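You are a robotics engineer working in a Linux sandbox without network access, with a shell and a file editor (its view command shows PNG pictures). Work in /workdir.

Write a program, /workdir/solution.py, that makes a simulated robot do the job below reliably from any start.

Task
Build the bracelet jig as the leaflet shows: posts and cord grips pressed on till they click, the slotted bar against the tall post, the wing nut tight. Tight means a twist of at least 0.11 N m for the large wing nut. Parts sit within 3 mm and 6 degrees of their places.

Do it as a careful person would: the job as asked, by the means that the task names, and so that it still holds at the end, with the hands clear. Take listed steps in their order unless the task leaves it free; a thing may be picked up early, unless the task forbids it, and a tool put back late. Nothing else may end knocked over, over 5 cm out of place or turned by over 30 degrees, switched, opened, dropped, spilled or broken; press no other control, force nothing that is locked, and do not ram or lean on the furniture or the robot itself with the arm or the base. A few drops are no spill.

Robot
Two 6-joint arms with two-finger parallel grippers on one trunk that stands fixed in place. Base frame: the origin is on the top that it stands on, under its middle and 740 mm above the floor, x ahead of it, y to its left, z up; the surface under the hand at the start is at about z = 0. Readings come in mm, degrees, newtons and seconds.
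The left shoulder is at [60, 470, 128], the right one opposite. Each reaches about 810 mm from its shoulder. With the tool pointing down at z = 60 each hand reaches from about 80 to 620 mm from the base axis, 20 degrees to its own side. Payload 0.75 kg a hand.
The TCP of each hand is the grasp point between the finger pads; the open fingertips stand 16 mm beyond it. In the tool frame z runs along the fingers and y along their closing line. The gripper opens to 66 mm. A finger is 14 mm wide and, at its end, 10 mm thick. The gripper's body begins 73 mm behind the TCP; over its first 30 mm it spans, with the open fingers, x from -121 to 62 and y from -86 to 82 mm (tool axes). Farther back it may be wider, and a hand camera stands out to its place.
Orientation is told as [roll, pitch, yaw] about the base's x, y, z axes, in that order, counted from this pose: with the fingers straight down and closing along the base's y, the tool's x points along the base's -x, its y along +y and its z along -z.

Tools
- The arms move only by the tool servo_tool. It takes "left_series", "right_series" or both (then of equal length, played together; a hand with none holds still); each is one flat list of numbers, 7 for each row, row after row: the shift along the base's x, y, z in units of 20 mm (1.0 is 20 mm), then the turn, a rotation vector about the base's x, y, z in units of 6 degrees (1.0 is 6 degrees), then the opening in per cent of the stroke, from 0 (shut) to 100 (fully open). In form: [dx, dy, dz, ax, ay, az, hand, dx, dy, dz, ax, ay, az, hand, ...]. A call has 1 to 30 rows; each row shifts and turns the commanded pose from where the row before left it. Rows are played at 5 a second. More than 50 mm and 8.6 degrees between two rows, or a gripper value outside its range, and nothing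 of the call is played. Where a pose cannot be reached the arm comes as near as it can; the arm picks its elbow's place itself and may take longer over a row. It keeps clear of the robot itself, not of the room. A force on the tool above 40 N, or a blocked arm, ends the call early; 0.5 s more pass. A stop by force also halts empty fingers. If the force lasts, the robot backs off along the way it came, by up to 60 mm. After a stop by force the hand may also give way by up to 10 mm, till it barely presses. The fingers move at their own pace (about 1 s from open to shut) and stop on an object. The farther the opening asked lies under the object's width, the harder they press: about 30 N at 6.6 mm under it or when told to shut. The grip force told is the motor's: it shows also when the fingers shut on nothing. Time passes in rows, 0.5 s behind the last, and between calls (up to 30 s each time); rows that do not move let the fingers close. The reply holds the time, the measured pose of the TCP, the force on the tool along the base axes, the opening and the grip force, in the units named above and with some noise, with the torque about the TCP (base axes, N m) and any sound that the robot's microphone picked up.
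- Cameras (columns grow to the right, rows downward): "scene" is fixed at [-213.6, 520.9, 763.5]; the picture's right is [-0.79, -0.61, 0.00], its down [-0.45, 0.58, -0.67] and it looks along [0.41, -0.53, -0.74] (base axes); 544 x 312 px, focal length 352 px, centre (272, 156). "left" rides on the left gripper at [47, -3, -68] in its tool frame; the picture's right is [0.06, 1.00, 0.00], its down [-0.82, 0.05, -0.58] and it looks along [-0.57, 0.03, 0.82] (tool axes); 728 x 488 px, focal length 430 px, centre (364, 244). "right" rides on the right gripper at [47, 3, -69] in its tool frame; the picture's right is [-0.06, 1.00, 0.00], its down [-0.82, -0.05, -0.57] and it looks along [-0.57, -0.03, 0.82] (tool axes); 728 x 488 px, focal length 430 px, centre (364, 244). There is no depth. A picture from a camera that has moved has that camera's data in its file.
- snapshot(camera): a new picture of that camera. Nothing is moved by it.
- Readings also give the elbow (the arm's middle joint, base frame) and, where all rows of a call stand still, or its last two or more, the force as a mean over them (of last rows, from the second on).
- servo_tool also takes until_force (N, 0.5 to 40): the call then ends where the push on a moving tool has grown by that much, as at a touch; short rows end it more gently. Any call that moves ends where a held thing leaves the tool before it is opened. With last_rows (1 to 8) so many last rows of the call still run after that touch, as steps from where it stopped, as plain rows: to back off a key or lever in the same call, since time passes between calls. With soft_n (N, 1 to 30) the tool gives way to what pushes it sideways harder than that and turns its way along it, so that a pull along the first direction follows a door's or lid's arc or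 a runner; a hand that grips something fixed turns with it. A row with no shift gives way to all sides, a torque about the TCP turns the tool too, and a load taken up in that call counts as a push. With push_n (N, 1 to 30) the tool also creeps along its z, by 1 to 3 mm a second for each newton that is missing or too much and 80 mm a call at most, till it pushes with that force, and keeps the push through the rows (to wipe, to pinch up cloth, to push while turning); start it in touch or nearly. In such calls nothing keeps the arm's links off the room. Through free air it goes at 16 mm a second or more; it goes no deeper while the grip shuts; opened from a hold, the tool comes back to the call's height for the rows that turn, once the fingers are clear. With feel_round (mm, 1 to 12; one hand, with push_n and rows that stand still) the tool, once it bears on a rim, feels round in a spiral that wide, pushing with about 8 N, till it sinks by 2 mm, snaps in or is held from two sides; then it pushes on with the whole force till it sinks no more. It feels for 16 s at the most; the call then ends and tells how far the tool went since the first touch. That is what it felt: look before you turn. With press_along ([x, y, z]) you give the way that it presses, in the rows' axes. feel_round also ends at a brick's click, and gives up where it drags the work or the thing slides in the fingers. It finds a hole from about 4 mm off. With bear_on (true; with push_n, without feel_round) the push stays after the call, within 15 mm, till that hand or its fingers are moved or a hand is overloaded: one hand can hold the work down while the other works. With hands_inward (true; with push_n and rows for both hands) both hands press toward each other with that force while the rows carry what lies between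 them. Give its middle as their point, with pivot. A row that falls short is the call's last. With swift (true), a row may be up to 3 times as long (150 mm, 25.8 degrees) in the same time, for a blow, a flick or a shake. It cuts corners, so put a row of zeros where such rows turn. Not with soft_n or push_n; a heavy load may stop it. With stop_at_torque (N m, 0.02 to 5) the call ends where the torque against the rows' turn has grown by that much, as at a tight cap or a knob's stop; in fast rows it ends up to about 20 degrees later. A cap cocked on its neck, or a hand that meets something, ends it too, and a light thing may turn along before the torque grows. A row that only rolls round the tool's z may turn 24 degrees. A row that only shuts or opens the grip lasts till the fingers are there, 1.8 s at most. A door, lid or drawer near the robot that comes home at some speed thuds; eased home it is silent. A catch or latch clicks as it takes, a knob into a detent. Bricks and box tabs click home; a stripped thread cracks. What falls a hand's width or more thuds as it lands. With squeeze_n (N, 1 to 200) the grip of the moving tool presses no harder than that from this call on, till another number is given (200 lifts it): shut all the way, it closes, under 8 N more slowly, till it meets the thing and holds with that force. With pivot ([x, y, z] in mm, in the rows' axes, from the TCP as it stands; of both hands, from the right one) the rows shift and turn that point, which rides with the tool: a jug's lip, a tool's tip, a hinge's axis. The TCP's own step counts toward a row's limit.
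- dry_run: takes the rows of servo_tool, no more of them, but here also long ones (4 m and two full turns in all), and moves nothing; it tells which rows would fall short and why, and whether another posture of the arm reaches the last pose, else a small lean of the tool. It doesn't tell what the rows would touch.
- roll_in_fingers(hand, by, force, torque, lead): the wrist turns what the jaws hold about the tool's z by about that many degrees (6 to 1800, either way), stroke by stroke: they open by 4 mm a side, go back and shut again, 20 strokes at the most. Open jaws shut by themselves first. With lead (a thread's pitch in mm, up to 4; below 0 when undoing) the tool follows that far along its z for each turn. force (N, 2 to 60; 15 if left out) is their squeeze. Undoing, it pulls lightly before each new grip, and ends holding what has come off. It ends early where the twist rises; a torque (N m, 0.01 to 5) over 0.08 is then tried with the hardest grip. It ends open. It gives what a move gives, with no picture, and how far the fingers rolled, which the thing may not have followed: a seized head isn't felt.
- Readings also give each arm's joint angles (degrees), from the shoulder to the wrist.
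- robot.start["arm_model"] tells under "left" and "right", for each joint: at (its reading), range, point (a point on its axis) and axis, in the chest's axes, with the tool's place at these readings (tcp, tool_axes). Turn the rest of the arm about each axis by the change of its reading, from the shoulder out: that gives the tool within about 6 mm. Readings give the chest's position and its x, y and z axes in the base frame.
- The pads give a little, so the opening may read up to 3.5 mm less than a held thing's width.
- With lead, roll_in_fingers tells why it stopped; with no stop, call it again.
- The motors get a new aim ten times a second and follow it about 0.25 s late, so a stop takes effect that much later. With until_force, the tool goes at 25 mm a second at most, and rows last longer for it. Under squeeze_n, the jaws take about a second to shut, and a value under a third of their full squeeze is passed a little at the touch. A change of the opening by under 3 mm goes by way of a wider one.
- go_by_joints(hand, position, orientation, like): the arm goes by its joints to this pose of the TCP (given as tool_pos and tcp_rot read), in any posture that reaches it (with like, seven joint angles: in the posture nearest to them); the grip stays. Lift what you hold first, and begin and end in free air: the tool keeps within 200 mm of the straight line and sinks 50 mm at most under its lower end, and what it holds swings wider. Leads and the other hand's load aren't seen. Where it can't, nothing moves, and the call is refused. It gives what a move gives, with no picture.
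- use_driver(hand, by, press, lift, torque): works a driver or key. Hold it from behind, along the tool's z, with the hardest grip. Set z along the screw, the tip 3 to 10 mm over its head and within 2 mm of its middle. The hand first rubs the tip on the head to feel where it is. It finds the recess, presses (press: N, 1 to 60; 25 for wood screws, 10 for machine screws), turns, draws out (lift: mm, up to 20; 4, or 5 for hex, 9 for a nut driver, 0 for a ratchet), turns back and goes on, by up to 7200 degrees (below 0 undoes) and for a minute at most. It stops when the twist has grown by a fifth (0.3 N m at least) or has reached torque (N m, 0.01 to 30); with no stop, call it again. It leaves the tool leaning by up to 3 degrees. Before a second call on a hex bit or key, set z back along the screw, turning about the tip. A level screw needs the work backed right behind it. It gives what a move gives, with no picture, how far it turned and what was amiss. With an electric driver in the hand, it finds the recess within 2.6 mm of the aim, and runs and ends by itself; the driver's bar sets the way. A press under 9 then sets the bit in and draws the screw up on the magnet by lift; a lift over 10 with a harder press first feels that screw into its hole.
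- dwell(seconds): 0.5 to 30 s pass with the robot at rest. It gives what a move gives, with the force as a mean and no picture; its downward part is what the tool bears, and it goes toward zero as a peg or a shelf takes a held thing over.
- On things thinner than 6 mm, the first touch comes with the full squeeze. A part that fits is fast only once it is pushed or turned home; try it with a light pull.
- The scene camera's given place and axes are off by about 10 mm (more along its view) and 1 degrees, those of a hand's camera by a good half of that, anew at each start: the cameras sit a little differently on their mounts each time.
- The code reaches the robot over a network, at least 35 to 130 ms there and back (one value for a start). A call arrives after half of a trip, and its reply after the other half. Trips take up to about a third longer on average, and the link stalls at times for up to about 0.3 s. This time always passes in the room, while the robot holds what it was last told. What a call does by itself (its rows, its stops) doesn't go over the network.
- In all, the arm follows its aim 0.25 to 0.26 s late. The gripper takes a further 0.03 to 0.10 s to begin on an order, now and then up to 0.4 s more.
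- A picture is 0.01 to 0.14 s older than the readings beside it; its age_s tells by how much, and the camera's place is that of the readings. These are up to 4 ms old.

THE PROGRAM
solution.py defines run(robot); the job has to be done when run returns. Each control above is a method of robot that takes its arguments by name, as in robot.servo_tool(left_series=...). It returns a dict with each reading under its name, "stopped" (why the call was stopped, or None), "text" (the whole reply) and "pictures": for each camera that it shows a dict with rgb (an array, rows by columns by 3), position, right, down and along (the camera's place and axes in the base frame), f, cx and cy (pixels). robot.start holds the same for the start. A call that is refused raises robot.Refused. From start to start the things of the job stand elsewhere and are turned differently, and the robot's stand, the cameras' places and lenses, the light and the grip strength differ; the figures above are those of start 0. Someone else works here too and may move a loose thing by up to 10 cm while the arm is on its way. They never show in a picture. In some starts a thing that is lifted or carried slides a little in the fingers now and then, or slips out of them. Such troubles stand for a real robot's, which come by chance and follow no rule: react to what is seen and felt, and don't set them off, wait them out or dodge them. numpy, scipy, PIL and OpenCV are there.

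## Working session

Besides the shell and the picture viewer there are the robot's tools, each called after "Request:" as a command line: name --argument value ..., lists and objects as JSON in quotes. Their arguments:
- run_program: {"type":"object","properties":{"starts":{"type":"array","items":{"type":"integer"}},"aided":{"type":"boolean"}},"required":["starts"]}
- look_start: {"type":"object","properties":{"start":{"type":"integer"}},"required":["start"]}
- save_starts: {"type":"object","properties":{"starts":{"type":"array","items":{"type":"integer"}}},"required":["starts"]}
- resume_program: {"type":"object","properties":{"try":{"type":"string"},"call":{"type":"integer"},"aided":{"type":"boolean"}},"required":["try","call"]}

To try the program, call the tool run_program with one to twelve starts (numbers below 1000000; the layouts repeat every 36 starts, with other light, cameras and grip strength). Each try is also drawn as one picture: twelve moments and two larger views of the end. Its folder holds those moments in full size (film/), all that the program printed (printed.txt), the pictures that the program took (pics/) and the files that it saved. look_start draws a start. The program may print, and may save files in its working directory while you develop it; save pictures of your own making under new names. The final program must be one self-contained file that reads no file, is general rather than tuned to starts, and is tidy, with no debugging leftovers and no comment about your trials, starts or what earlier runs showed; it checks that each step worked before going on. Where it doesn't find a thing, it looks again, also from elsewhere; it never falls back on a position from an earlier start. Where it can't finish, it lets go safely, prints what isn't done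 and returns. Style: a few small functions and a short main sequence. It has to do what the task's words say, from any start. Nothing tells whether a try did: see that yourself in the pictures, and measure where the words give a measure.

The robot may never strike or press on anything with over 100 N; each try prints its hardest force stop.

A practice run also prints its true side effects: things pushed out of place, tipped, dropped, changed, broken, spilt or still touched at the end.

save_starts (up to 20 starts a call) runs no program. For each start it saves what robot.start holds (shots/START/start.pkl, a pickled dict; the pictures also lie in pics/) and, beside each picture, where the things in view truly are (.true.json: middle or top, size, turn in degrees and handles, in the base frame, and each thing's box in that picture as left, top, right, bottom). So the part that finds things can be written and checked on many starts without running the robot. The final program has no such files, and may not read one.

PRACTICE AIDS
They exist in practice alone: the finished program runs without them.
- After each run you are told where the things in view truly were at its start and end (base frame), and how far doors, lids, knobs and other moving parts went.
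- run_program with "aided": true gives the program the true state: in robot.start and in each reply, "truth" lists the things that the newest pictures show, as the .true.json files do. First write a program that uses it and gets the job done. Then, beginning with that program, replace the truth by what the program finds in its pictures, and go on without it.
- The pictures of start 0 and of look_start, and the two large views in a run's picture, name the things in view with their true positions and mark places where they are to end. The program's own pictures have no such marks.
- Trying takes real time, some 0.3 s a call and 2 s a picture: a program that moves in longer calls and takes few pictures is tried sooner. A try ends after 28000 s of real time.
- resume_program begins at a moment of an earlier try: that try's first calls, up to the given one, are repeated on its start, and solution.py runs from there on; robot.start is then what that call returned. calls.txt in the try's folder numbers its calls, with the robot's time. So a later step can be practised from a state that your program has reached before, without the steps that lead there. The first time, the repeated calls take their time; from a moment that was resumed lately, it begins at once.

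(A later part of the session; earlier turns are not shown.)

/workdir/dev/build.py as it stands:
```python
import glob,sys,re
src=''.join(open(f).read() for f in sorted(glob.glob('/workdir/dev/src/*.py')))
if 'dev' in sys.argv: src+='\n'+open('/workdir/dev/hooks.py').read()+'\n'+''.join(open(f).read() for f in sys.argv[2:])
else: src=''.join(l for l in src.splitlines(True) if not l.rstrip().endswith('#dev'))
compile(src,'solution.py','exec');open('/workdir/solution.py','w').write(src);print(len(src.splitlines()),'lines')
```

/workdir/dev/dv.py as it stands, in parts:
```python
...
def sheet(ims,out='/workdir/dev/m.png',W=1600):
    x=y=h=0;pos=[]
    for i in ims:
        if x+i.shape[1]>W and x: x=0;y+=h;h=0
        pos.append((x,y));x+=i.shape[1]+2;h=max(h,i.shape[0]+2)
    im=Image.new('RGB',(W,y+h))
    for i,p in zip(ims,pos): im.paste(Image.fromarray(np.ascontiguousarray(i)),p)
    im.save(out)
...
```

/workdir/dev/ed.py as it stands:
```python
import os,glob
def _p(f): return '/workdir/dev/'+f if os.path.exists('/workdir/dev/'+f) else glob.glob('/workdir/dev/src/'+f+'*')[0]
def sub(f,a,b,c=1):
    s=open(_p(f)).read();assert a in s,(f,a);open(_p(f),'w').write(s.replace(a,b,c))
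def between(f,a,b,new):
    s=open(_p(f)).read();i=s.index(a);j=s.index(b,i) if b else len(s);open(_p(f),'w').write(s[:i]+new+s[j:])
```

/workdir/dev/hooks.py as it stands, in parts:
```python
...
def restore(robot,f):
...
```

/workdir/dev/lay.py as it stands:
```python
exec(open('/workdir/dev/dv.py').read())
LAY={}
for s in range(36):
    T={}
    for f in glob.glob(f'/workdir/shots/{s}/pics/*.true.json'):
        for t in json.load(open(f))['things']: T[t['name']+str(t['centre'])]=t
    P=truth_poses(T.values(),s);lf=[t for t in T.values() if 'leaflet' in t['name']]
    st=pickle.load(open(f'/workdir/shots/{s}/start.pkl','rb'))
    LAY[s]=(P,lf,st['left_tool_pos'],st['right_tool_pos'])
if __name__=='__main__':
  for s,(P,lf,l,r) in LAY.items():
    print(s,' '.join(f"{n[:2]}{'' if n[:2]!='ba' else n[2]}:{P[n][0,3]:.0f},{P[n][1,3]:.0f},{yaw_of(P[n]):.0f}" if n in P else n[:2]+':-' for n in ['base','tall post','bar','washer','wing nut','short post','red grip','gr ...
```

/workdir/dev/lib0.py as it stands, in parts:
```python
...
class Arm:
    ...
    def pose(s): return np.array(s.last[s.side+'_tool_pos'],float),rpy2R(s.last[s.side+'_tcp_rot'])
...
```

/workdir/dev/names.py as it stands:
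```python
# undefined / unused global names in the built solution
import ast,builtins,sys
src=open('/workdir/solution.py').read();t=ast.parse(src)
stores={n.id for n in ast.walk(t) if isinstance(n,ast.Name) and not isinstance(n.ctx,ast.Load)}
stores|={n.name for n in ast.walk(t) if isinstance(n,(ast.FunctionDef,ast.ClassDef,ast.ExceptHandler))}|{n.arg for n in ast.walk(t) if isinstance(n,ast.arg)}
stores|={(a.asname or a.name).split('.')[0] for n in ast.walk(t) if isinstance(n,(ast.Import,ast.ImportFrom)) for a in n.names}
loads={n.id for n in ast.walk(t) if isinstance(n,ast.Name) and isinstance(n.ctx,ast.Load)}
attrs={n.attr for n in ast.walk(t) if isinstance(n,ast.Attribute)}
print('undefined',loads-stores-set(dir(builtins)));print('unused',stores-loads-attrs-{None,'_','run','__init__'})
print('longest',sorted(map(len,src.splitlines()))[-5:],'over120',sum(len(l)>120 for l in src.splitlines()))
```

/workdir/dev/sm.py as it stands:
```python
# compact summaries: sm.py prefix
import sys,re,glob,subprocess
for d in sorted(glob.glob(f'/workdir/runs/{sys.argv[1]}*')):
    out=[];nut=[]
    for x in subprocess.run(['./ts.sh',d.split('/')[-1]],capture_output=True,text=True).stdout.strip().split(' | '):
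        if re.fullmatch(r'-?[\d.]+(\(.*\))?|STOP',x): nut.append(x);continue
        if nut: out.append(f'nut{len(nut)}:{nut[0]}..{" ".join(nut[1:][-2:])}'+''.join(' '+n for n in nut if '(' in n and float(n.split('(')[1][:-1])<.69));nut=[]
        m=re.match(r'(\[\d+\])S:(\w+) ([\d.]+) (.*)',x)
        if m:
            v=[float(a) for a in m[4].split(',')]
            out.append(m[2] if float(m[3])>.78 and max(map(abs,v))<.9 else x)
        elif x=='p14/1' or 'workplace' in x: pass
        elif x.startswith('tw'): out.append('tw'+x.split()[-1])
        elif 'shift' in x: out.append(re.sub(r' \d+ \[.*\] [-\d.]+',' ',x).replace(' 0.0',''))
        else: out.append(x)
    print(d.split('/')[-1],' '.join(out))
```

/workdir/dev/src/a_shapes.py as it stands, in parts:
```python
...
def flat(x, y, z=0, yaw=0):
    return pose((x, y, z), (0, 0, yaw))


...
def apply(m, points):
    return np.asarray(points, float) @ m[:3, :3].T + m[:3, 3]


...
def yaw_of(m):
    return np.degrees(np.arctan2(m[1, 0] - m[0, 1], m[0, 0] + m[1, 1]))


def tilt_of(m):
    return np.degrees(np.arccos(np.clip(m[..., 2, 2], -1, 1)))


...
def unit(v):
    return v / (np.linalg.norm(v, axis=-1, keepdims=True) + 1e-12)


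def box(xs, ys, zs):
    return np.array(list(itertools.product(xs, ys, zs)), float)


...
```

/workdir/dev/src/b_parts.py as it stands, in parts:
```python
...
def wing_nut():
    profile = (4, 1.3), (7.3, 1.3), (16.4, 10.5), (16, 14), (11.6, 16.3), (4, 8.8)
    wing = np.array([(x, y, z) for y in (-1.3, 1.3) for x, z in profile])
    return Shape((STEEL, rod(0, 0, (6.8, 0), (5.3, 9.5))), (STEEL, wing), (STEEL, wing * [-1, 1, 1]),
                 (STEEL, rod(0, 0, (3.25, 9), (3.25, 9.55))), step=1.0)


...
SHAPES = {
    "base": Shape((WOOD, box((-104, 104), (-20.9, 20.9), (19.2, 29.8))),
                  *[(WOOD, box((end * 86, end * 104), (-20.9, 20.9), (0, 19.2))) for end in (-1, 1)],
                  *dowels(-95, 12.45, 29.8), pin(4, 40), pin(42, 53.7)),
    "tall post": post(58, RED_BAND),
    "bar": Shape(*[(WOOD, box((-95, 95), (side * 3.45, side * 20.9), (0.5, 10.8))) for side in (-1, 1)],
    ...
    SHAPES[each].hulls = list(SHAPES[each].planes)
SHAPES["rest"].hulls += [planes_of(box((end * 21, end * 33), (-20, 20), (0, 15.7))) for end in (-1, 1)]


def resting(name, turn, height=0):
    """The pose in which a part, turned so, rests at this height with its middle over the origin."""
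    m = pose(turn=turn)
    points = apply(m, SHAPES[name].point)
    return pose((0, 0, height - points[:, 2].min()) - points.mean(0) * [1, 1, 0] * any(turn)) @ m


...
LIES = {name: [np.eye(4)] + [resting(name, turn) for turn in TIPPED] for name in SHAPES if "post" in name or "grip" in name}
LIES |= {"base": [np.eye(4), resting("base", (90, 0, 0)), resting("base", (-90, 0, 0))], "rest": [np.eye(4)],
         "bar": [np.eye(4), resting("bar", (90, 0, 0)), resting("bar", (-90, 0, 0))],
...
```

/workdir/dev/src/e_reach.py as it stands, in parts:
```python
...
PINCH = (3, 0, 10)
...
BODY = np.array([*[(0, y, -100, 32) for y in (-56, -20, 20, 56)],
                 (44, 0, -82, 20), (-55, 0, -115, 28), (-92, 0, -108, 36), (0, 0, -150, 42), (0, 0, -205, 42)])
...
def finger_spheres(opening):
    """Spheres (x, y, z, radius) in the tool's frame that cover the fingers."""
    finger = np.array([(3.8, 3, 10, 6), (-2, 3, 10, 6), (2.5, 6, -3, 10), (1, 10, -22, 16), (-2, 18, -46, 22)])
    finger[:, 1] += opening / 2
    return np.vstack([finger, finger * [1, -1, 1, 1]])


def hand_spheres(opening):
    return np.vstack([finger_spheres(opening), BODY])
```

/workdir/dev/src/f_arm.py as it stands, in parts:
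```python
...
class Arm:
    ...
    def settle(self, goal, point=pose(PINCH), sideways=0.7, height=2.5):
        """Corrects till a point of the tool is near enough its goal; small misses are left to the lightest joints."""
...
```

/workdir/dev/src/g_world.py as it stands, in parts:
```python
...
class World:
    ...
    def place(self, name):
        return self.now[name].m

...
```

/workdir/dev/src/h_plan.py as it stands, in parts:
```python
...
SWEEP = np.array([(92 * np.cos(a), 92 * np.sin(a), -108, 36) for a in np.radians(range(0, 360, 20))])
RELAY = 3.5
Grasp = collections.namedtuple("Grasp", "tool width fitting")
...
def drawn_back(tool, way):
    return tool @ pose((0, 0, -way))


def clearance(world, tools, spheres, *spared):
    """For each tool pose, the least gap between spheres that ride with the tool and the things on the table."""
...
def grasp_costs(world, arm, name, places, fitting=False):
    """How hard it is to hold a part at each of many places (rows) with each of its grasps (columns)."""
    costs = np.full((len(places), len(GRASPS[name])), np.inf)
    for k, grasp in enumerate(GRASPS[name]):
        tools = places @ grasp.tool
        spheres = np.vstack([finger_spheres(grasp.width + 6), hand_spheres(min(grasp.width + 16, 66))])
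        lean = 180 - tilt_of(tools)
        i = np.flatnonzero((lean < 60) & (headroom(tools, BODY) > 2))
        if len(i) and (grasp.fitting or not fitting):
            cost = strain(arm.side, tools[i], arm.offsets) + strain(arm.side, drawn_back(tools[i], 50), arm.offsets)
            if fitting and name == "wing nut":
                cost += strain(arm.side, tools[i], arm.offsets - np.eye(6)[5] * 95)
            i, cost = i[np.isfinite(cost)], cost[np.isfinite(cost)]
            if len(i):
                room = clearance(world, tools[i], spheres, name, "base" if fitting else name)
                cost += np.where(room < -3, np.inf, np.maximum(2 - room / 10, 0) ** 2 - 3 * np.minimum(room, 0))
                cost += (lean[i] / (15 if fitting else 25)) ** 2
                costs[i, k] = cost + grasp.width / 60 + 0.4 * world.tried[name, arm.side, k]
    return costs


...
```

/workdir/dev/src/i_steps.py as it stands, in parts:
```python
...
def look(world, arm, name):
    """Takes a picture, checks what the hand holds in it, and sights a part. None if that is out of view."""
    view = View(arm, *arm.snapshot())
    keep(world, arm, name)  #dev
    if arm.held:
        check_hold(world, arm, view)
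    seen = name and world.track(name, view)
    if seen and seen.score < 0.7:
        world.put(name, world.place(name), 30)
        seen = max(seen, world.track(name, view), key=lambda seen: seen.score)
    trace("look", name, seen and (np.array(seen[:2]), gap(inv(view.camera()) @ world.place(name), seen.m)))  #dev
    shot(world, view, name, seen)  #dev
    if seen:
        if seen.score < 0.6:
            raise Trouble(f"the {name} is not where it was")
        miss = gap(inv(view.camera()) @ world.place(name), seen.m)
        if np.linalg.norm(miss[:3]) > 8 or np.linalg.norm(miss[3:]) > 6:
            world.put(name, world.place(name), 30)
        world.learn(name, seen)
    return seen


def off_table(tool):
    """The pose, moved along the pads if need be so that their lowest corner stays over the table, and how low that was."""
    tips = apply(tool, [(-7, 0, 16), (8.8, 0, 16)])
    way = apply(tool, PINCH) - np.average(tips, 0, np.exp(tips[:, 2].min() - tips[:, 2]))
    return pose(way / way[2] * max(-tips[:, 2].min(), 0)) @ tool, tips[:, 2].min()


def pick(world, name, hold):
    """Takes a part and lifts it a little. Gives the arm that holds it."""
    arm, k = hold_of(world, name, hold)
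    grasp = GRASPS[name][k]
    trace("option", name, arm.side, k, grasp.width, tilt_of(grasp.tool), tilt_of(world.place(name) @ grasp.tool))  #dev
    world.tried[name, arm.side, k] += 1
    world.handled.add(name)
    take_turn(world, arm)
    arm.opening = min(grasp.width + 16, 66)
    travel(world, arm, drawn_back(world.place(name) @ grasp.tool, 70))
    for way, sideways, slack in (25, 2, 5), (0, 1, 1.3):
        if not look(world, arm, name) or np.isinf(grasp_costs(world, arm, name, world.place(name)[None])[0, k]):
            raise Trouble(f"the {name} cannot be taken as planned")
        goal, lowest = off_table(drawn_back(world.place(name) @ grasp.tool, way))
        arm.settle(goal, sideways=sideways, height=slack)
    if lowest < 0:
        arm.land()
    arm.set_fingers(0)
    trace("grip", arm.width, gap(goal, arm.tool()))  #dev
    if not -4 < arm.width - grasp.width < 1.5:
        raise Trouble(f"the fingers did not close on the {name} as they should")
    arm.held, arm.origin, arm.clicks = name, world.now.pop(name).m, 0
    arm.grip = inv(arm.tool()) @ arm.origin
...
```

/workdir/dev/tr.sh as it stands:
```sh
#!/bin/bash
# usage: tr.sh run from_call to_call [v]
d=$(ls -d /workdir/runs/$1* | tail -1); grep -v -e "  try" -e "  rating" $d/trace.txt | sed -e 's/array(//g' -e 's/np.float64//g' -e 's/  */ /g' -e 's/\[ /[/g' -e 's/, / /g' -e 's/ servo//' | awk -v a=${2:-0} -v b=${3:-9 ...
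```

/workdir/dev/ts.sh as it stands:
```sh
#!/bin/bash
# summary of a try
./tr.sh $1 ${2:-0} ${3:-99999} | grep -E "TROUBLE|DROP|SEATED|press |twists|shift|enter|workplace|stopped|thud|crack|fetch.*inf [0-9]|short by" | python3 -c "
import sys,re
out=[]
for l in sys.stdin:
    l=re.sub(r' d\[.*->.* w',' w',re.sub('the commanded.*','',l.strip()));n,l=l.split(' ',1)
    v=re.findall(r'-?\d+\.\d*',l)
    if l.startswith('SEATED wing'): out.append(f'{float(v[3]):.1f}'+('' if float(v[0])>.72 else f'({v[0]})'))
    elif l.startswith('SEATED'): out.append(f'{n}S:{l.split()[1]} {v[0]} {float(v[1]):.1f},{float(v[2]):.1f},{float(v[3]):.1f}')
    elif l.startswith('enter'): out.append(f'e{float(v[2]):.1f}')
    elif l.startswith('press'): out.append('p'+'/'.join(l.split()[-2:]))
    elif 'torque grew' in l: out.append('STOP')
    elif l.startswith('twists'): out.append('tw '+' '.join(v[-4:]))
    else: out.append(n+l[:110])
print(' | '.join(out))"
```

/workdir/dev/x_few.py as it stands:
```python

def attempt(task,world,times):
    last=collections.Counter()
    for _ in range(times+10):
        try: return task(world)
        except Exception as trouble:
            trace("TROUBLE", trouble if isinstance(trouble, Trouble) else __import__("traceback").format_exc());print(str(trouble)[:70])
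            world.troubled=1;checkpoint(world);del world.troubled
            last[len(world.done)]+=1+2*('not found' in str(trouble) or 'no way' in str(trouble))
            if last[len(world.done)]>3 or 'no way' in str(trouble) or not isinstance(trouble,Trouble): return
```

View /workdir/dev/m.png

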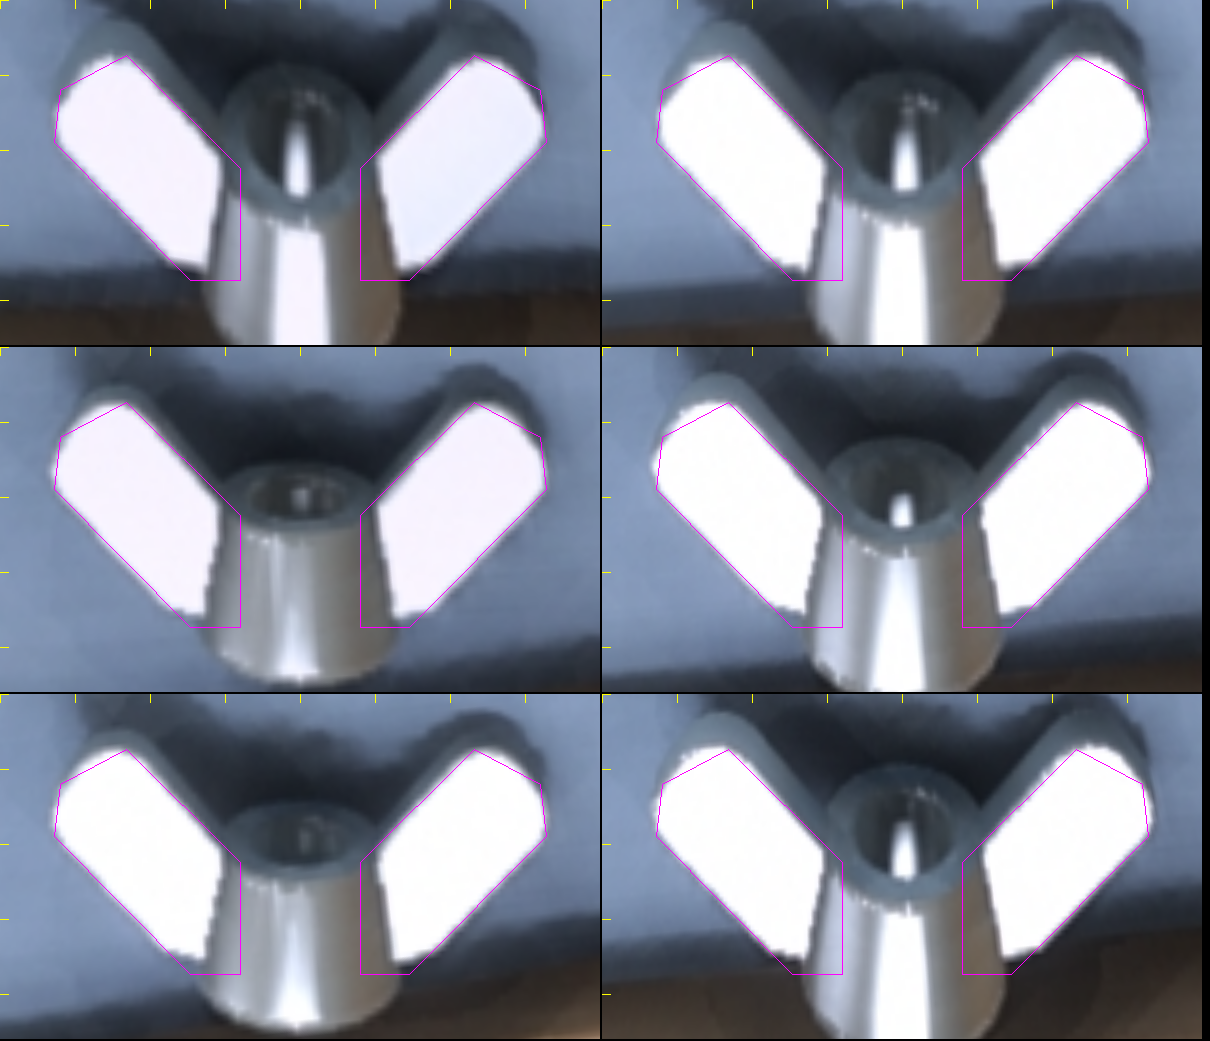

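```bash
cd /workdir/dev; cp -r src old/src_1755; python3 - <<'E'
from ed import *
sub('b_','profile = (4, 1.3), (7.3, 1.3), (16.4, 10.5), (16, 14), (11.6, 16.3), (4, 8.8)','profile = (4, 1.5), (7.4, 1.5), (16.4, 10.7), (16.2, 13.8), (14, 16), (11.5, 16.3), (4, 8.8)')
between('b_','def resting','TIPPED','''def resting(name, turn, spin=0):
    """The pose in which a part, spun about its own axis and then turned, rests with its middle over the origin."""
    m = pose(turn=turn) @ flat(0, 0, 0, spin)
    points = apply(m, SHAPES[name].point)
    return pose(-np.r_[points.mean(0)[:2], points[:, 2].min()]) @ m


''')
between('b_','LIES |= {"base"',None,'''LIES |= {name: [np.eye(4), resting(name, (90, 0, 0)), resting(name, (-90, 0, 0))] for name in ("base", "bar")}
LIES |= {"rest": [np.eye(4)], "washer": [flat(0, 0, height) for height in (15.7, 0, 7)],
         "wing nut": [np.eye(4)] + [resting("wing nut", (101, 0, 0), spin) for spin in (-11, 11)]}
''')
between('i_','def off_table','def pick','''def off_table(tool):
    """The pose, levelled and raised along the pads if the fingers would reach under the table, and how low they were."""
    pinch = apply(tool, PINCH)
    if apply(tool, box((-7, 8.8), (-25, 25), [16]))[:, 2].min() < 0:
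        tool = pose(pinch, np.degrees(np.cross(tool[:3, 1], unit(tool[:3, 1] * [1, 1, 0])))) @ pose(-pinch) @ tool
    tips = apply(tool, [(-7, 0, 16), (8.8, 0, 16)])
    way = pinch - np.average(tips, 0, np.exp(tips[:, 2].min() - tips[:, 2]))
    return pose(way / way[2] * max(-tips[:, 2].min(), 0)) @ tool, tips[:, 2].min()


''')
sub('i_','''        goal, lowest = off_table(drawn_back(world.place(name) @ grasp.tool, way))
        arm.settle(goal, sideways=sideways, height=slack)''','''        goal, lowest = off_table(world.place(name) @ grasp.tool)
        arm.settle(drawn_back(goal, way), sideways=sideways, height=slack)''')
sub('i_','if seen.score < 0.6:','if seen.score < (0.5 if name == "wing nut" else 0.6):')
E
cat > t_tmp.py <<'E'
exec(open('/workdir/dev/dv.py').read())
d='/workdir/runs/053_start137'
for n in (183,186,221,256,258,300,302):
    w=restore(None,f'{d}/lk{n:03d}.pkl');a=w.arms[1];t=a.tool()
    print(n,t[:3,3],180-tilt_of(t),clearance(w,t[None],hand_spheres(49),*[k for k in w.now if k!='leaflet']),w.place('leaflet')[:2,3],yaw_of(w.place('leaflet')),a.joints)
E
python3 t_tmp.py; grep -h leaflet ../runs/053_start137/printed.txt ../runs/053_start137/trace.txt | head; python3 - <<'E'
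import json,glob
for f in glob.glob('/workdir/shots/29/**/*.true.json',recursive=True):
    d=json.load(open(f))
    for t in d if isinstance(d,list) else d.get('things',[]):
        if 'leaf' in t['name']: print(t)
E
```

```text
183 [ 365.61 -231.82   69.68] 41.498145668424684 [-15.68] [ 500.01 -137.3 ] -81.67210640368405 [  29.21   34.8   -11.35   18.89  102.96 -150.9 ]
186 [ 336.13 -238.     27.27] 40.47690990156241 [2.74] [ 500.01 -137.3 ] -81.67210640368405 [  27.5    30.58    5.2    24.32   87.09 -146.75]
221 [ 361.41 -222.81   68.67] 40.36824227069411 [-11.24] [ 500.01 -137.3 ] -81.67210640368405 [  32.94   36.3   -14.34   14.41  105.27 -141.21]
256 [ 340.91 -220.9    81.05] 22.303966897553977 [46.93] [ 500.01 -137.3 ] -81.67210640368405 [  38.75   21.99    1.      6.5    87.87 -136.07]
258 [ 327.49 -227.95   36.03] 24.415750511395032 [36.42] [ 500.01 -137.3 ] -81.67210640368405 [  38.77   24.68    6.85    7.34   81.39 -136.58]
300 [ 339.73 -218.73   77.06] 24.983721917129884 [42.55] [ 500.01 -137.3 ] -81.67210640368405 [  39.44   24.38   -1.3     5.9    90.74 -135.29]
302 [ 326.38 -227.33   34.91] 31.008561271992363 [26.86] [ 500.01 -137.3 ] -81.67210640368405 [  37.32   28.49    2.83   10.25   87.58 -139.86]
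[28] leaflet 500.01 -137.3 -81.67
{'name': 'jig leaflet', 'centre': [491.0, -135.0, 133.0], 'size': [420.0, 193.0, 265.0], 'yaw': -81.0, 'tilt': 0, 'foot_top_z': [0.0, 265.0], 'box': [86, 0, 242, 176]}
{'name': 'jig leaflet', 'centre': [491.0, -135.0, 133.0], 'size': [420.0, 193.0, 265.0], 'yaw': -81.0, 'tilt': 0, 'foot_top_z': [0.0, 265.0], 'box': [269, 72, 728, 488]}
{'name': 'jig leaflet', 'centre': [491.0, -135.0, 133.0], 'size': [420.0, 193.0, 265.0], 'yaw': -81.0, 'tilt': 0, 'foot_top_z': [0.0, 265.0], 'box': [0, 60, 485, 488]}
```

View /workdir/runs/053_start137/film.png

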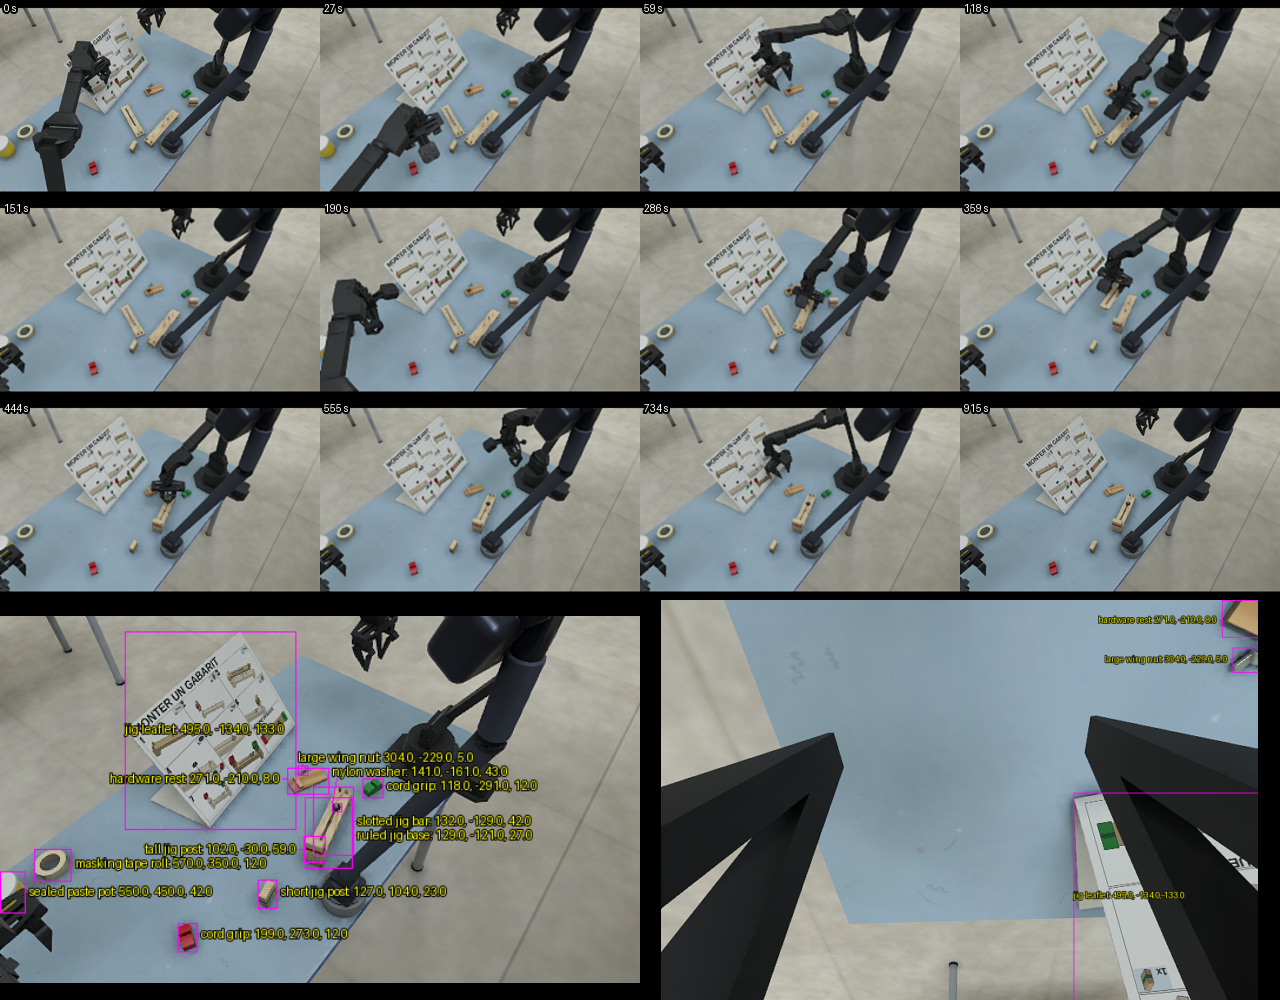

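```bash
cd /workdir/dev; python3 - <<'E'
from ed import *
sub('h_','''                room = clearance(world, tools[i], spheres, name, "base" if fitting else name)
''','''                room = clearance(world, tools[i], spheres, name, "base" if fitting else name)
''')
sub('h_','''        spheres = np.vstack([finger_spheres(grasp.width + 6), hand_spheres(min(grasp.width + 16, 66))])''','''        spheres = np.vstack([finger_spheres(grasp.width + 6), hand_spheres(min(grasp.width + 16, 66)), HOVERING])''')
sub('h_','RELAY = 3.5','HOVERING = BODY[-4:] - [0, 0, 60, 0]\nRELAY = 3.5')
sub('i_','drawn_back(world.place(name) @ grasp.tool, 70))','drawn_back(world.place(name) @ grasp.tool, 65))')
sub('b_','SHAPES["rest"].hulls +=','SHAPES["leaflet"].hulls = [SHAPES["leaflet"].planes[0] - [0, 0, 0, 8]]\nSHAPES["rest"].hulls +=')
E
cat t_plan.py; python3 t_ref.py 053_start137 218 "wing nut"
```

```text
exec(open('/workdir/dev/lay.py').read().split("if __name__")[0])
trace=lambda *a:None
def world_of(s):
    class R: start=pickle.load(open(f'/workdir/shots/{s}/start.pkl','rb'))
    w=World([Arm(R,x) for x in SIDES]);P=dict(LAY[s][0]);sg=-1 if s in(7,23) else 1
    P.setdefault('leaflet',flat(435 if s in(7,23) else 480,0,0,-90))
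    if 'washer' not in P and 'rest' in P: P['washer']=P['rest']@flat(-27,0,15.7)
    for n,d in(('washer',flat(300,-330*sg,15.7)),('wing nut',flat(320,-260*sg)),('short post',flat(20,200*sg)),('red grip',flat(100,350*sg))): P.setdefault(n,d)
    for n,m in P.items(): w.put(n,m)
    return w
if __name__=='__main__':
  for s in map(int,sys.argv[1:]):
    w=world_of(s);t0=time.time();out=[]
    def shift(world,name,place):
        c=transfer_costs(world,name,world.place(name)[None],place[None]).min()
        out.append(f'MV {name[:3]}({place[0,3]:.0f},{place[1,3]:.0f},{yaw_of(place):.0f}) {c:.1f}');world.put(name,place)
    def pick(world,name,arm,k): out.append(f'{arm.side[0]}{GRASPS[name][k].width:.0f}/{180-tilt_of(GRASPS[name][k].tool):.0f}')
    def trace(*a):
        if a[0]=='workplace': out.append(f'wp {a[1]:.1f}>{a[2]:.1f} n{a[3]};')
        if a[0]=='fetch': out.append(f'{a[1][:3]}:{a[2]:.1f}')
    place_base(w,list(STEPS));t1=time.time()-t0
    for n in STEPS:
        try: fetch(w,n,seats_for(w,n))
        except Trouble as e: out.append('FAIL')
        w.now.pop(n);w.join(n,SEATS[n])
    print(s,*out,f'{t1:.0f}s {time.time()-t0:.0f}s',flush=True)
  rating wing nut [ 310.14 -232.7     4.62] 21.15 [0.71 0.69]
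  rating wing nut [ 310.65 -236.38   -2.85] 12.9 [0.69 0.7 ]
  rating wing nut [ 311.97 -215.63    0.6 ] 12.87 [0.65 0.72 0.61]
  rating wing nut [ 304.66 -230.86    6.7 ] 99.82 [0.93 0.86]
  rating wing nut [ 304.02 -232.1     5.65] 98.67 [0.74 0.73]
  rating wing nut [ 319.06 -221.91   10.23] 117.29 [0.63 0.65 0.57]
True 8.477865934371948
[ 311.54 -231.26    5.63] 101.0 74.18350086823817
4.290677103790723 inf 21.36678760964526 7.923291206359863
98 33 [ 0.   10.02 11.25] 23.677671329100434 [316.86 -60.     6.96] 101.0 23.677671329100434
```

```bash
cd /workdir/dev; python3 build.py dev x_few.py; python3 names.py | tail -3
```

```text
1649 lines
undefined set()
unused {'save', 'os', 'restore', '__getattr__', 'time', 'json'}
longest [158, 161, 175, 282, 325] over120 38
```

Request:
run_program --starts '[173,26,27,28,30,31]' --aided true

```text
start 173: the program ran to its end; ended at 888 s after 312 calls; force stops 0; side effects: none; picture: runs/055_start173/film.png
truly, at the start (base frame, mm): ruled jig base middle [90.0, -50.0, 27.0], turned -90.0 degrees; slotted jig bar middle [232.0, 2.0, 12.0], turned 157.0 degrees; nylon washer middle [282.0, -185.0, 18.0], turned -113.0 degrees; tall jig post middle [53.0, -252.0, 29.0], turned 129.0 degrees; large wing nut middle [309.0, -229.0, 5.0], turned 86.0 degrees; short jig post middle [127.0, 104.0, 23.0], turned 14.0 degrees; cord grip middle [199.0, 273.0, 12.0], turned 62.0 degrees; cord grip middle [118.0, -291.0, 12.0], turned -14.0 degrees; jig leaflet middle [491.0, -135.0, 133.0], turned -81.0 degrees; hardware rest middle [271.0, -210.0, 8.0], turned -113.0 degrees; masking tape roll middle [570.0, 350.0, 12.0], turned -90.0 degrees
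truly, at the end (base frame, mm): ruled jig base middle [128.0, -118.0, 27.0], turned -75.0 degrees; slotted jig bar middle [131.0, -127.0, 42.0], turned -75.0 degrees; nylon washer middle [139.0, -159.0, 43.0], turned 13.0 degrees; tall jig post middle [103.0, -26.0, 59.0], turned 105.0 degrees; large wing nut middle [214.0, 64.0, 5.0], turned 17.0 degrees; short jig post middle [127.0, 104.0, 23.0], turned 14.0 degrees; cord grip middle [199.0, 273.0, 12.0], turned 62.0 degrees; cord grip middle [118.0, -291.0, 12.0], turned -14.0 degrees; hardware rest middle [270.0, -211.0, 8.0], turned -113.0 degrees; masking tape roll middle [570.0, 350.0, 12.0], turned -90.0 degrees; jig leaflet middle [491.0, -135.0, 133.0], turned -81.0 degrees
the wing nut is not where it was
the wing nut cannot be taken as planned
the right arm was stopped: stopped in row 6 (right hand): the held thi
the fingers did not close on the wing nut as they should
Not done: wing nut, short post, red grip, green grip

start 26: the program ran to its end; ended at 1305 s after 494 calls; force stops 0; side effects: none; picture: runs/055_start26/film.png
truly, at the start (base frame, mm): ruled jig base middle [90.0, 50.0, 27.0], turned -90.0 degrees; slotted jig bar middle [236.0, 118.0, 12.0], turned -126.0 degrees; nylon washer middle [235.0, -39.0, 18.0], turned -104.0 degrees; tall jig post middle [30.0, -130.0, 29.0], turned 75.0 degrees; large wing nut middle [280.0, -148.0, 8.0], turned 169.0 degrees; short jig post middle [70.0, 242.0, 23.0], turned -29.0 degrees; cord grip middle [224.0, 256.0, 12.0], turned 51.0 degrees; cord grip middle [172.0, -290.0, 12.0], turned -9.0 degrees; jig leaflet middle [470.0, 104.0, 133.0], turned -90.0 degrees; hardware rest middle [228.0, -65.0, 8.0],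 turned -104.0 degrees
truly, at the end (base frame, mm): ruled jig base middle [133.0, -93.0, 27.0], turned -75.0 degrees; slotted jig bar middle [135.0, -101.0, 41.0], turned -76.0 degrees; nylon washer middle [143.0, -133.0, 42.0], turned 10.0 degrees; tall jig post middle [109.0, -1.0, 59.0], turned 104.0 degrees; large wing nut middle [143.0, -133.0, 52.0], turned 102.0 degrees; short jig post middle [156.0, -184.0, 65.0], turned 104.0 degrees; cord grip middle [109.0, -1.0, 90.0], turned 104.0 degrees; cord grip middle [156.0, -184.0, 90.0], turned -76.0 degrees; sealed paste pot middle [550.0, 550.0, 42.0], turned -90.0 degrees; masking tape roll middle [570.0, 450.0, 12.0], turned -90.0 degrees; jig leaflet middle [470.0, 104.0, 133.0], turned -90.0 degrees
the base is not where it was
The jig is built.

start 27: the program ran to its end; ended at 1776 s after 693 calls; force stops 0; side effects: none; picture: runs/055_start27/film.png
truly, at the start (base frame, mm): ruled jig base middle [135.0, -73.0, 27.0], turned -90.0 degrees; slotted jig bar middle [236.0, 136.0, 12.0], turned 97.0 degrees; tall jig post middle [44.0, -143.0, 29.0], turned 121.0 degrees; short jig post middle [-16.0, 217.0, 23.0], turned -84.0 degrees; cord grip middle [118.0, 210.0, 12.0], turned 170.0 degrees; cord grip middle [213.0, -379.0, 12.0], turned -122.0 degrees; jig leaflet middle [450.0, 100.0, 133.0], turned -87.0 degrees; hardware rest middle [271.0, -37.0, 8.0], turned -97.0 degrees
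truly, at the end (base frame, mm): ruled jig base middle [126.0, -89.0, 27.0], turned -92.0 degrees; slotted jig bar middle [125.0, -98.0, 41.0], turned -93.0 degrees; nylon washer middle [124.0, -130.0, 42.0], turned 23.0 degrees; tall jig post middle [130.0, 6.0, 59.0], turned -92.0 degrees; large wing nut middle [124.0, -131.0, 52.0], turned -117.0 degrees; cord grip middle [130.0, 6.0, 90.0], turned -92.0 degrees; sealed paste pot middle [550.0, 550.0, 42.0], turned -90.0 degrees
the base is not where it was
the base is not where it was
the base is not where it was
The jig is built.

start 28: the program ran to its end; ended at 1018 s after 413 calls; force stops 0; side effects: none; picture: runs/055_start28/film.png
truly, at the start (base frame, mm): ruled jig base middle [90.0, 0.0, 27.0], turned -90.0 degrees; slotted jig bar middle [245.0, 44.0, 12.0], turned -152.0 degrees; tall jig post middle [-1.0, -142.0, 29.0], turned -90.0 degrees; large wing nut middle [290.0, -222.0, 8.0], turned 162.0 degrees; short jig post middle [48.0, 147.0, 23.0], turned -10.0 degrees; cord grip middle [119.0, 275.0, 12.0], turned -150.0 degrees; cord grip middle [25.0, -226.0, 12.0], turned 30.0 degrees; jig leaflet middle [498.0, 73.0, 133.0], turned -83.0 degrees; hardware rest middle [221.0, -142.0, 8.0], turned -94.0 degrees; masking tape roll middle [570.0, 400.0, 12.0], turned -90.0 degrees
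truly, at the end (base frame, mm): ruled jig base middle [104.0, -110.0, 27.0], turned -92.0 degrees; slotted jig bar middle [104.0, -119.0, 41.0], turned -92.0 degrees; nylon washer middle [103.0, -152.0, 42.0], turned 93.0 degrees; tall jig post middle [107.0, -15.0, 59.0], turned -92.0 degrees; large wing nut middle [102.0, -152.0, 52.0], turned -144.0 degrees; short jig post middle [101.0, -205.0, 65.0], turned -92.0 degrees; cord grip middle [107.0, -15.0, 90.0], turned -92.0 degrees; cord grip middle [101.0, -205.0, 90.0], turned 88.0 degrees; sealed paste pot middle [550.0, 500.0, 42.0], turned -90.0 degrees; masking tape roll middle [570.0, 400.0, 12.0], turned -90.0 degrees; hardware rest middle [221.0, -143.0, 8.0], turned -94.0 degrees
The jig is built.

start 30: the program ran to its end; ended at 1197 s after 487 calls; force stops 0; side effects: none; picture: runs/055_start30/film.png
truly, at the start (base frame, mm): ruled jig base middle [90.0, -50.0, 27.0], turned -90.0 degrees; slotted jig bar middle [230.0, -41.0, 12.0], turned 87.0 degrees; nylon washer middle [187.0, -262.0, 18.0], turned -58.0 degrees; tall jig post middle [123.0, -195.0, 29.0], turned -18.0 degrees; large wing nut middle [309.0, -203.0, 8.0], turned 156.0 degrees; short jig post middle [113.0, 88.0, 23.0], turned 89.0 degrees; cord grip middle [143.0, 275.0, 12.0], turned -133.0 degrees; cord grip middle [2.0, -332.0, 12.0], turned -139.0 degrees; jig leaflet middle [475.0, 39.0, 133.0], turned -88.0 degrees; hardware rest middle [201.0, -285.0, 8.0], turned -58.0 degrees
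truly, at the end (base frame, mm): ruled jig base middle [306.0, -72.0, 27.0], turned -92.0 degrees; slotted jig bar middle [306.0, -81.0, 41.0], turned -92.0 degrees; tall jig post middle [310.0, 23.0, 59.0], turned 88.0 degrees; cord grip middle [310.0, 23.0, 90.0], turned 88.0 degrees; cord grip middle [303.0, -166.0, 90.0], turned 88.0 degrees; sealed paste pot middle [550.0, 450.0, 42.0], turned -90.0 degrees
the green grip is not where it was
The jig is built.

start 31: the program ran to its end; ended at 1753 s after 664 calls; force stops 0; side effects: none; picture: runs/055_start31/film.png
truly, at the start (base frame, mm): ruled jig base middle [129.0, -40.0, 27.0], turned -99.0 degrees; slotted jig bar middle [285.0, 77.0, 12.0], turned -81.0 degrees; nylon washer middle [244.0, -243.0, 18.0], turned -62.0 degrees; tall jig post middle [26.0, -200.0, 29.0], turned -131.0 degrees; large wing nut middle [40.0, -113.0, 8.0], turned 123.0 degrees; short jig post middle [77.0, 161.0, 23.0], turned 96.0 degrees; cord grip middle [168.0, 275.0, 12.0], turned -65.0 degrees; cord grip middle [76.0, -341.0, 12.0], turned 150.0 degrees; jig leaflet middle [504.0, 72.0, 133.0], turned -94.0 degrees; hardware rest middle [257.0, -267.0, 8.0], turned -62.0 degrees
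truly, at the end (base frame, mm): ruled jig base middle [146.0, 73.0, 27.0], turned 75.0 degrees; slotted jig bar middle [149.0, 81.0, 41.0], turned 75.0 degrees; nylon washer middle [157.0, 113.0, 42.0], turned 11.0 degrees; tall jig post middle [121.0, -19.0, 59.0], turned -105.0 degrees; large wing nut middle [157.0, 113.0, 52.0], turned 47.0 degrees; short jig post middle [171.0, 164.0, 65.0], turned 75.0 degrees; cord grip middle [121.0, -19.0, 90.0], turned -105.0 degrees; cord grip middle [171.0, 164.0, 90.0], turned -105.0 degrees; hardware rest middle [257.0, -267.0, 8.0], turned -62.0 degrees; sealed paste pot middle [550.0, 450.0, 42.0], turned -90.0 degrees; masking tape roll middle [570.0, 350.0, 12.0], turned -90.0 degrees
the base is not where it was
the wing nut is not where it was
the green grip is not where it was
The jig is built.
```

```bash
cd /workdir/dev; python3 sm.py 055; W=190 ./tr.sh 055_start173 170 320 | grep -v -e travel -e CHECKP | head -70
```

```text
055_start173 [28]shift base  e6.3 tall bar e8.0 washer [129]shift wing nut  101.0 [149]shift wing nut  [151]TROUBLE the wing nut is not where it was [183]shift wing nut  [186]TROUBLE the wing nut cannot be taken as planned [218]shift wing nut  #230r n30 w0.1 stopped in row 6 (right hand): the held thing left the tool;  [230]TROUBLE the right arm was stopped: stopped in row 6 (right hand): the held thing left the tool;  [262]shift wing nut  101.0 [290]shift wing nut  [305]TROUBLE the fingers did not close on the wing nut as they should
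055_start26 [28]shift base  [34]TROUBLE the base is not where it was [65]shift base  e9.0 tall bar e8.9 washer e6.2 nut5:4.9..3.0 2.4 bar nut10:2.0..STOP -1.0 tw0.28 bar [378]shift short post  e7.4 short e4.6 red e4.8 green
055_start27 e5.3 tall [98]TROUBLE the base is not where it was [178]TROUBLE the base is not where it was [258]TROUBLE the base is not where it was bar e8.6 washer e6.6 nut5:4.7..3.1 2.5 bar nut10:1.8..STOP -1.5 tw0.25 bar [564]shift short post  e9.6 short e4.4 red e8.0 e7.8 green
055_start28 [28]shift base  e6.8 tall bar e9.0 washer e5.8 nut8:6.2..2.7 2.1 [238]S:bar 0.97 -1.0,-0.1,0.4 nut7:2.0..STOP 0.2 tw0.26 bar e9.2 short e3.5 red e5.8 [407]S:green 0.77 -0.6,-0.1,0.2
055_start30 [28]shift base  e3.5 tall bar e7.6 washer e6.0 nut8:5.5..3.1 2.4 bar nut8:1.7..STOP -0.3(0.7) tw0.3 bar e8.3 short e3.4 red [420]TROUBLE the green grip is not where it was e6.5 green
055_start31 [28]shift base  e6.9 tall [123]TROUBLE the base is not where it was bar e5.6 washer [223]shift wing nut  [229]TROUBLE the wing nut is not where it was [261]shift wing nut  e6.3 nut7:5.8..2.8 2.0 bar nut8:1.9..STOP -0.6 tw0.27 bar e5.6 short e1.3 red [565]shift green grip  [590]TROUBLE the green grip is not where it was e5.7 green
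[183] workplace 7.5 11.88 494
[183] fetch wing nut inf
[183] via 12.7
[183] shift wing nut 95 [210. -90. 0.] -90.0 0.0
[183] option wing nut right 23 33 130.0 127.99
[186] look wing nut ([0.54 0.74]) [4.06 -0.37 5.68 -5.38 -26.86 5.11]))
[186] truth largewingn:[216,-60,5]y49t101z[-6,17]
[186] TROUBLE the wing nut cannot be taken as planned
[218] found wing nut [216.65 -55.82 5.57 40.91 98.04] 0.9
[218] workplace 7.51 11.89 492
[218] fetch wing nut inf
[218] via 12.43
[218] shift wing nut 96 [210. -30. 0.] -120.0 0.0
[218] option wing nut right 24 33 120.0 141.51
[220] look wing nut ([0.71 0.92]) [0.09 1.41 -0.11 1.22 -1.25 -3.74]))
[220] truth largewingn:[216,-60,5]y49t101z[-6,17]
[222] look wing nut ([0.71 0.91]) [0.06 0.21 0.18 0.24 -0.23 -0.14]))
[222] truth largewingn:[216,-60,5]y49t101z[-6,17]
[227] grip 31.9 [0.02 1.28 0.6 -0.42 -0.41 0.13]
[229] held wing nut [0.85 0.85 0.85] [0.45 -0.66 -1.31 0.15 0.11 -0.52]
[229] look None None
[229] truth largewingn:[215,-61,28]y49t100z[17,39]
 #230 r n30 d[-8.6 28.1 11.4] -> [220.6 -63.4 57.3] [12.1 -37.2 121.6] F[5.2 6.4 -2.5] Tz0.14 w0.1 stopped in row 6 (right hand): the held thing left the tool; the commanded pose is now the 
[230] TROUBLE the right arm was stopped: stopped in row 6 (right hand): the held thing left the tool; the commanded pose is now the measured one
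[262] found wing nut [185.7 -83.16 5.16 -61.91 101.04] 0.91
[262] workplace 7.5 11.98 325
[262] fetch wing nut inf
[262] via 18.35
[262] shift wing nut 102 [235. 53.14 6.96] -169.0 101.0
[262] option wing nut right 30 33 60.0 160.8
[265] look wing nut ([0.87 1. ]) [-0.02 -1.66 0.28 -6.24 0.56 3.89]))
[265] truth largewingn:[172,-85,5]y115t101z[-6,17]
[267] look wing nut ([0.85 1. ]) [-0.04 -0.12 0.07 -0.41 0.05 0.51]))
[267] truth largewingn:[172,-85,5]y115t101z[-6,17]
[278] grip 31.4 [0.15 -0.39 -0.12 -0.28 -0.27 0.06]
[280] held wing nut [0.84 0.85 0.87] [0.25 2.86 -0.51 4.74 0.49 -0.25]
[280] look None None
[280] truth largewingn:[172,-88,28]y116t98z[16,39]
[283] held wing nut [0.81 0.81 0.81] [-0.08 0.12 0.09 0.52 -0.1 0.34]
[283] look None None
[283] truth largewingn:[230,66,34]y-1t100z[22,47]
[290] look wing nut ([0.84 1. ]) [4.75 -0.99 3.72 -1.75 -7.07 1.4 ]))
[290] truth largewingn:[224,66,5]y-5t101z[-6,17]
[290] fetch wing nut inf
[290] via 12.13
[290] shift wing nut 24 [235. -60. 0.] -30.0 0.0
[290] option wing nut left 24 33 120.0 137.66
[295] look wing nut ([0.59 0.88]) [2.21 2.24 3.51 -2.34 -13.93 2.87]))
[295] truth largewingn:[224,66,5]y-5t101z[-6,17]
[297] look wing nut ([0.56 0.82]) [-0.61 -1.03 -1.08 -0.49 -3.22 0.78]))
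[297] truth largewingn:[224,66,5]y-5t101z[-6,17]
[305] grip 7.0 [-0.32 0.24 0.64 1.08 -0.88 -0.17]
[305] TROUBLE the fingers did not close on the wing nut as they should
```

```bash
cd /workdir/dev; W=170 ./tr.sh 055_start27 60 100 | grep -v -e travel -e CHECKP; W=170 ./tr.sh 055_start27 160 180 | grep -v -e travel -e CHECKP;  W=170 ./tr.sh 055_start31 105 124 | grep -v -e travel -e CHECKP; python3 - <<'E'
exec(open('/workdir/dev/dv.py').read())
R='/workdir/runs/055_start'
sheet([cv2.imread(f)[...,::-1] for f in [R+'27/o098.jpg',R+'27/o178.jpg',R+'31/o123.jpg',R+'26/o034.jpg']],W=1460)
E
```

```text
[64] look bar ([0.96 0.67]) [-0.98 0.33 1.75 -0.23 0.19 -0.02]))
[64] truth slottedjig:[236,136,12]y97t0z[0,23]
[67] look bar ([0.95 0.69]) [-0.21 0.11 0.24 -0.43 -0.01 -0.01]))
[67] truth slottedjig:[236,136,12]y97t0z[0,23]
[75] grip 40.8 [0.77 -0.25 -0.49 0.11 -0.2 0.42]
[77] held bar [0.93 0.93 0.93] [0.02 -0.11 -0.04 -0.21 -0.11 0.03]
[77] look None None
[77] truth slottedjig:[235,137,36]y97t0z[24,47]
[80] held bar [0.93 0.93 0.93] [-0.2 0. 0.14 0.09 -0.11 -0.08]
[80] look base ([0.94 0.24]) [-0.48 -0.27 -0.49 0.06 0.24 0.1 ]))
[80] truth ruledjigba:[135,-72,27]y-89t0z[0,54] slottedjig:[85,-89,90]y-90t0z[78,102]
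[80] miss [2.2 -50.04 20.74 -0.03 0.15 -0.19]
[90] held bar [0.91 0.91 0.91] [0.09 -0.02 -0.14 -0.11 0.04 -0. ]
[90] look base ([0.92 0.11]) [-0.31 0.22 -0.39 0.  0.09 0.1 ]))
[90] truth ruledjigba:[135,-72,27]y-89t0z[0,54] slottedjig:[135,-86,73]y-90t0z[62,85]
[90] miss [0.36 -0.24 3.67 -0.11 0.09 -0.2 ]
[96] held bar [0.91 0.91 0.91] [0.02 0. -0.02 -0.02 -0.03 -0.01]
[96] look base ([0.86 0.1 ]) [0.11 -0.03 -0.18 -0.05 0.06 0.12]))
[96] truth ruledjigba:[135,-72,27]y-89t0z[0,54] slottedjig:[136,-86,71]y-89t0z[59,83]
[96] miss [0.17 0.57 1.64 0.07 -0.02 0.2 ]
[98] held bar [0.91 0.92 0.92] [0.22 -0.01 -0.04 0.04 0.08 0.03]
[98] look base ([0.56 0.09]) [29.22 -0.45 0.21 0.07 0.35 1.36]))
[98] truth ruledjigba:[136,-72,27]y-89t0z[0,54] slottedjig:[136,-87,42]y-89t0z[30,53]
[98] TROUBLE the base is not where it was
[164] held bar [0.93 0.93 0.93] [-0.17 -0.09 0.16 -0.33 0.11 0.05]
[164] look base ([0.88 0.15]) [0.25 0.11 -0.41 0.05 0.2  0.04]))
[164] truth ruledjigba:[135,-72,27]y-89t0z[0,54] slottedjig:[135,-84,69]y-89t1z[56,83]
[164] miss [-1.61 -0.48 -0.17 -0.44 1. 0.25]
[170] held bar [0.93 0.93 0.92] [-0.03 -0.01 0.02 -0.13 -0. 0. ]
[170] look base ([0.86 0.12]) [-0.34 0.06 -0.18 0.09 0.08 -0.08]))
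[170] truth ruledjigba:[135,-72,27]y-89t0z[0,54] slottedjig:[136,-85,69]y-89t1z[57,81]
[170] miss [-1.28 0.55 -0.57 0.17 0.42 -0.05]
[176] held bar [0.93 0.93 0.93] [-0.03 0.01 0.01 0.04 -0.02 0.01]
[176] look base ([0.9  0.12]) [0.13 0.12 -0.11 -0.02 0.05 -0.01]))
[176] truth ruledjigba:[135,-72,27]y-89t0z[0,54] slottedjig:[135,-86,71]y-90t1z[59,83]
[176] miss [0.48 0.01 2.1 0.31 0.19 -0.15]
[178] held bar [0.94 0.93 0.93] [0.41 0.05 -0.08 0.29 0.1 0.02]
[178] look base ([0.47 0.1 ]) [17.23 -0.2  3.29 0.18 -0.87 1.76]))
[178] truth ruledjigba:[135,-72,27]y-89t0z[0,54] slottedjig:[135,-87,45]y-89t1z[33,57]
[178] TROUBLE the base is not where it was
[106] held bar [0.95 0.95 0.95] [0.64 -0.06 -0.31 -0.57 0.03 0.08]
[106] look None None
[106] truth slottedjig:[286,78,35]y-81t0z[23,46]
[109] held bar [0.95 0.95 0.95] [-0.17 0.08 0.2 0.28 0.11 0.04]
[109] look base ([0.9  0.32]) [0.72 0.7  0.21 0.22 0.11 -0.07]))
[109] truth ruledjigba:[162,68,27]y75t0z[0,54] slottedjig:[214,66,92]y75t0z[80,104]
[109] miss [-2.61 -51.73 23.04 -0.14 0.11 -0.26]
[118] held bar [0.94 0.94 0.94] [0.05 -0.02 -0.19 -0.22 -0.15 0.02]
[118] look base ([0.86 0.12]) [0.33 0.3  0.33 0.08 -0.08 0.06]))
[118] truth ruledjigba:[162,68,27]y75t0z[0,54] slottedjig:[164,82,68]y75t1z[55,80]
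[118] miss [0.67 0.81 -1.73 0.01 -0.34 0.18]
[121] held bar [0.93 0.93 0.93] [-0.05 0.01 0.01 0.05 -0.02 0. ]
[121] look base ([0.86 0.1 ]) [0.19 0.12 0.31 0.12 -0.07 0.02]))
[121] truth ruledjigba:[162,68,27]y75t0z[0,54] slottedjig:[165,81,71]y75t1z[58,84]
[121] miss [-0.1 0.35 1.58 0.16 -0.55 0.18]
[123] held bar [0.94 0.95 0.95] [0.2 -0.03 0.03 -0.05 0.12 0.04]
[123] look base ([0.01 0.23]) [-35.17 23.6  -0.41 0.27 0.2  2.06]))
[123] truth ruledjigba:[162,68,27]y75t0z[0,54] slottedjig:[165,80,44]y75t0z[32,56]
[123] TROUBLE the base is not where it was
```

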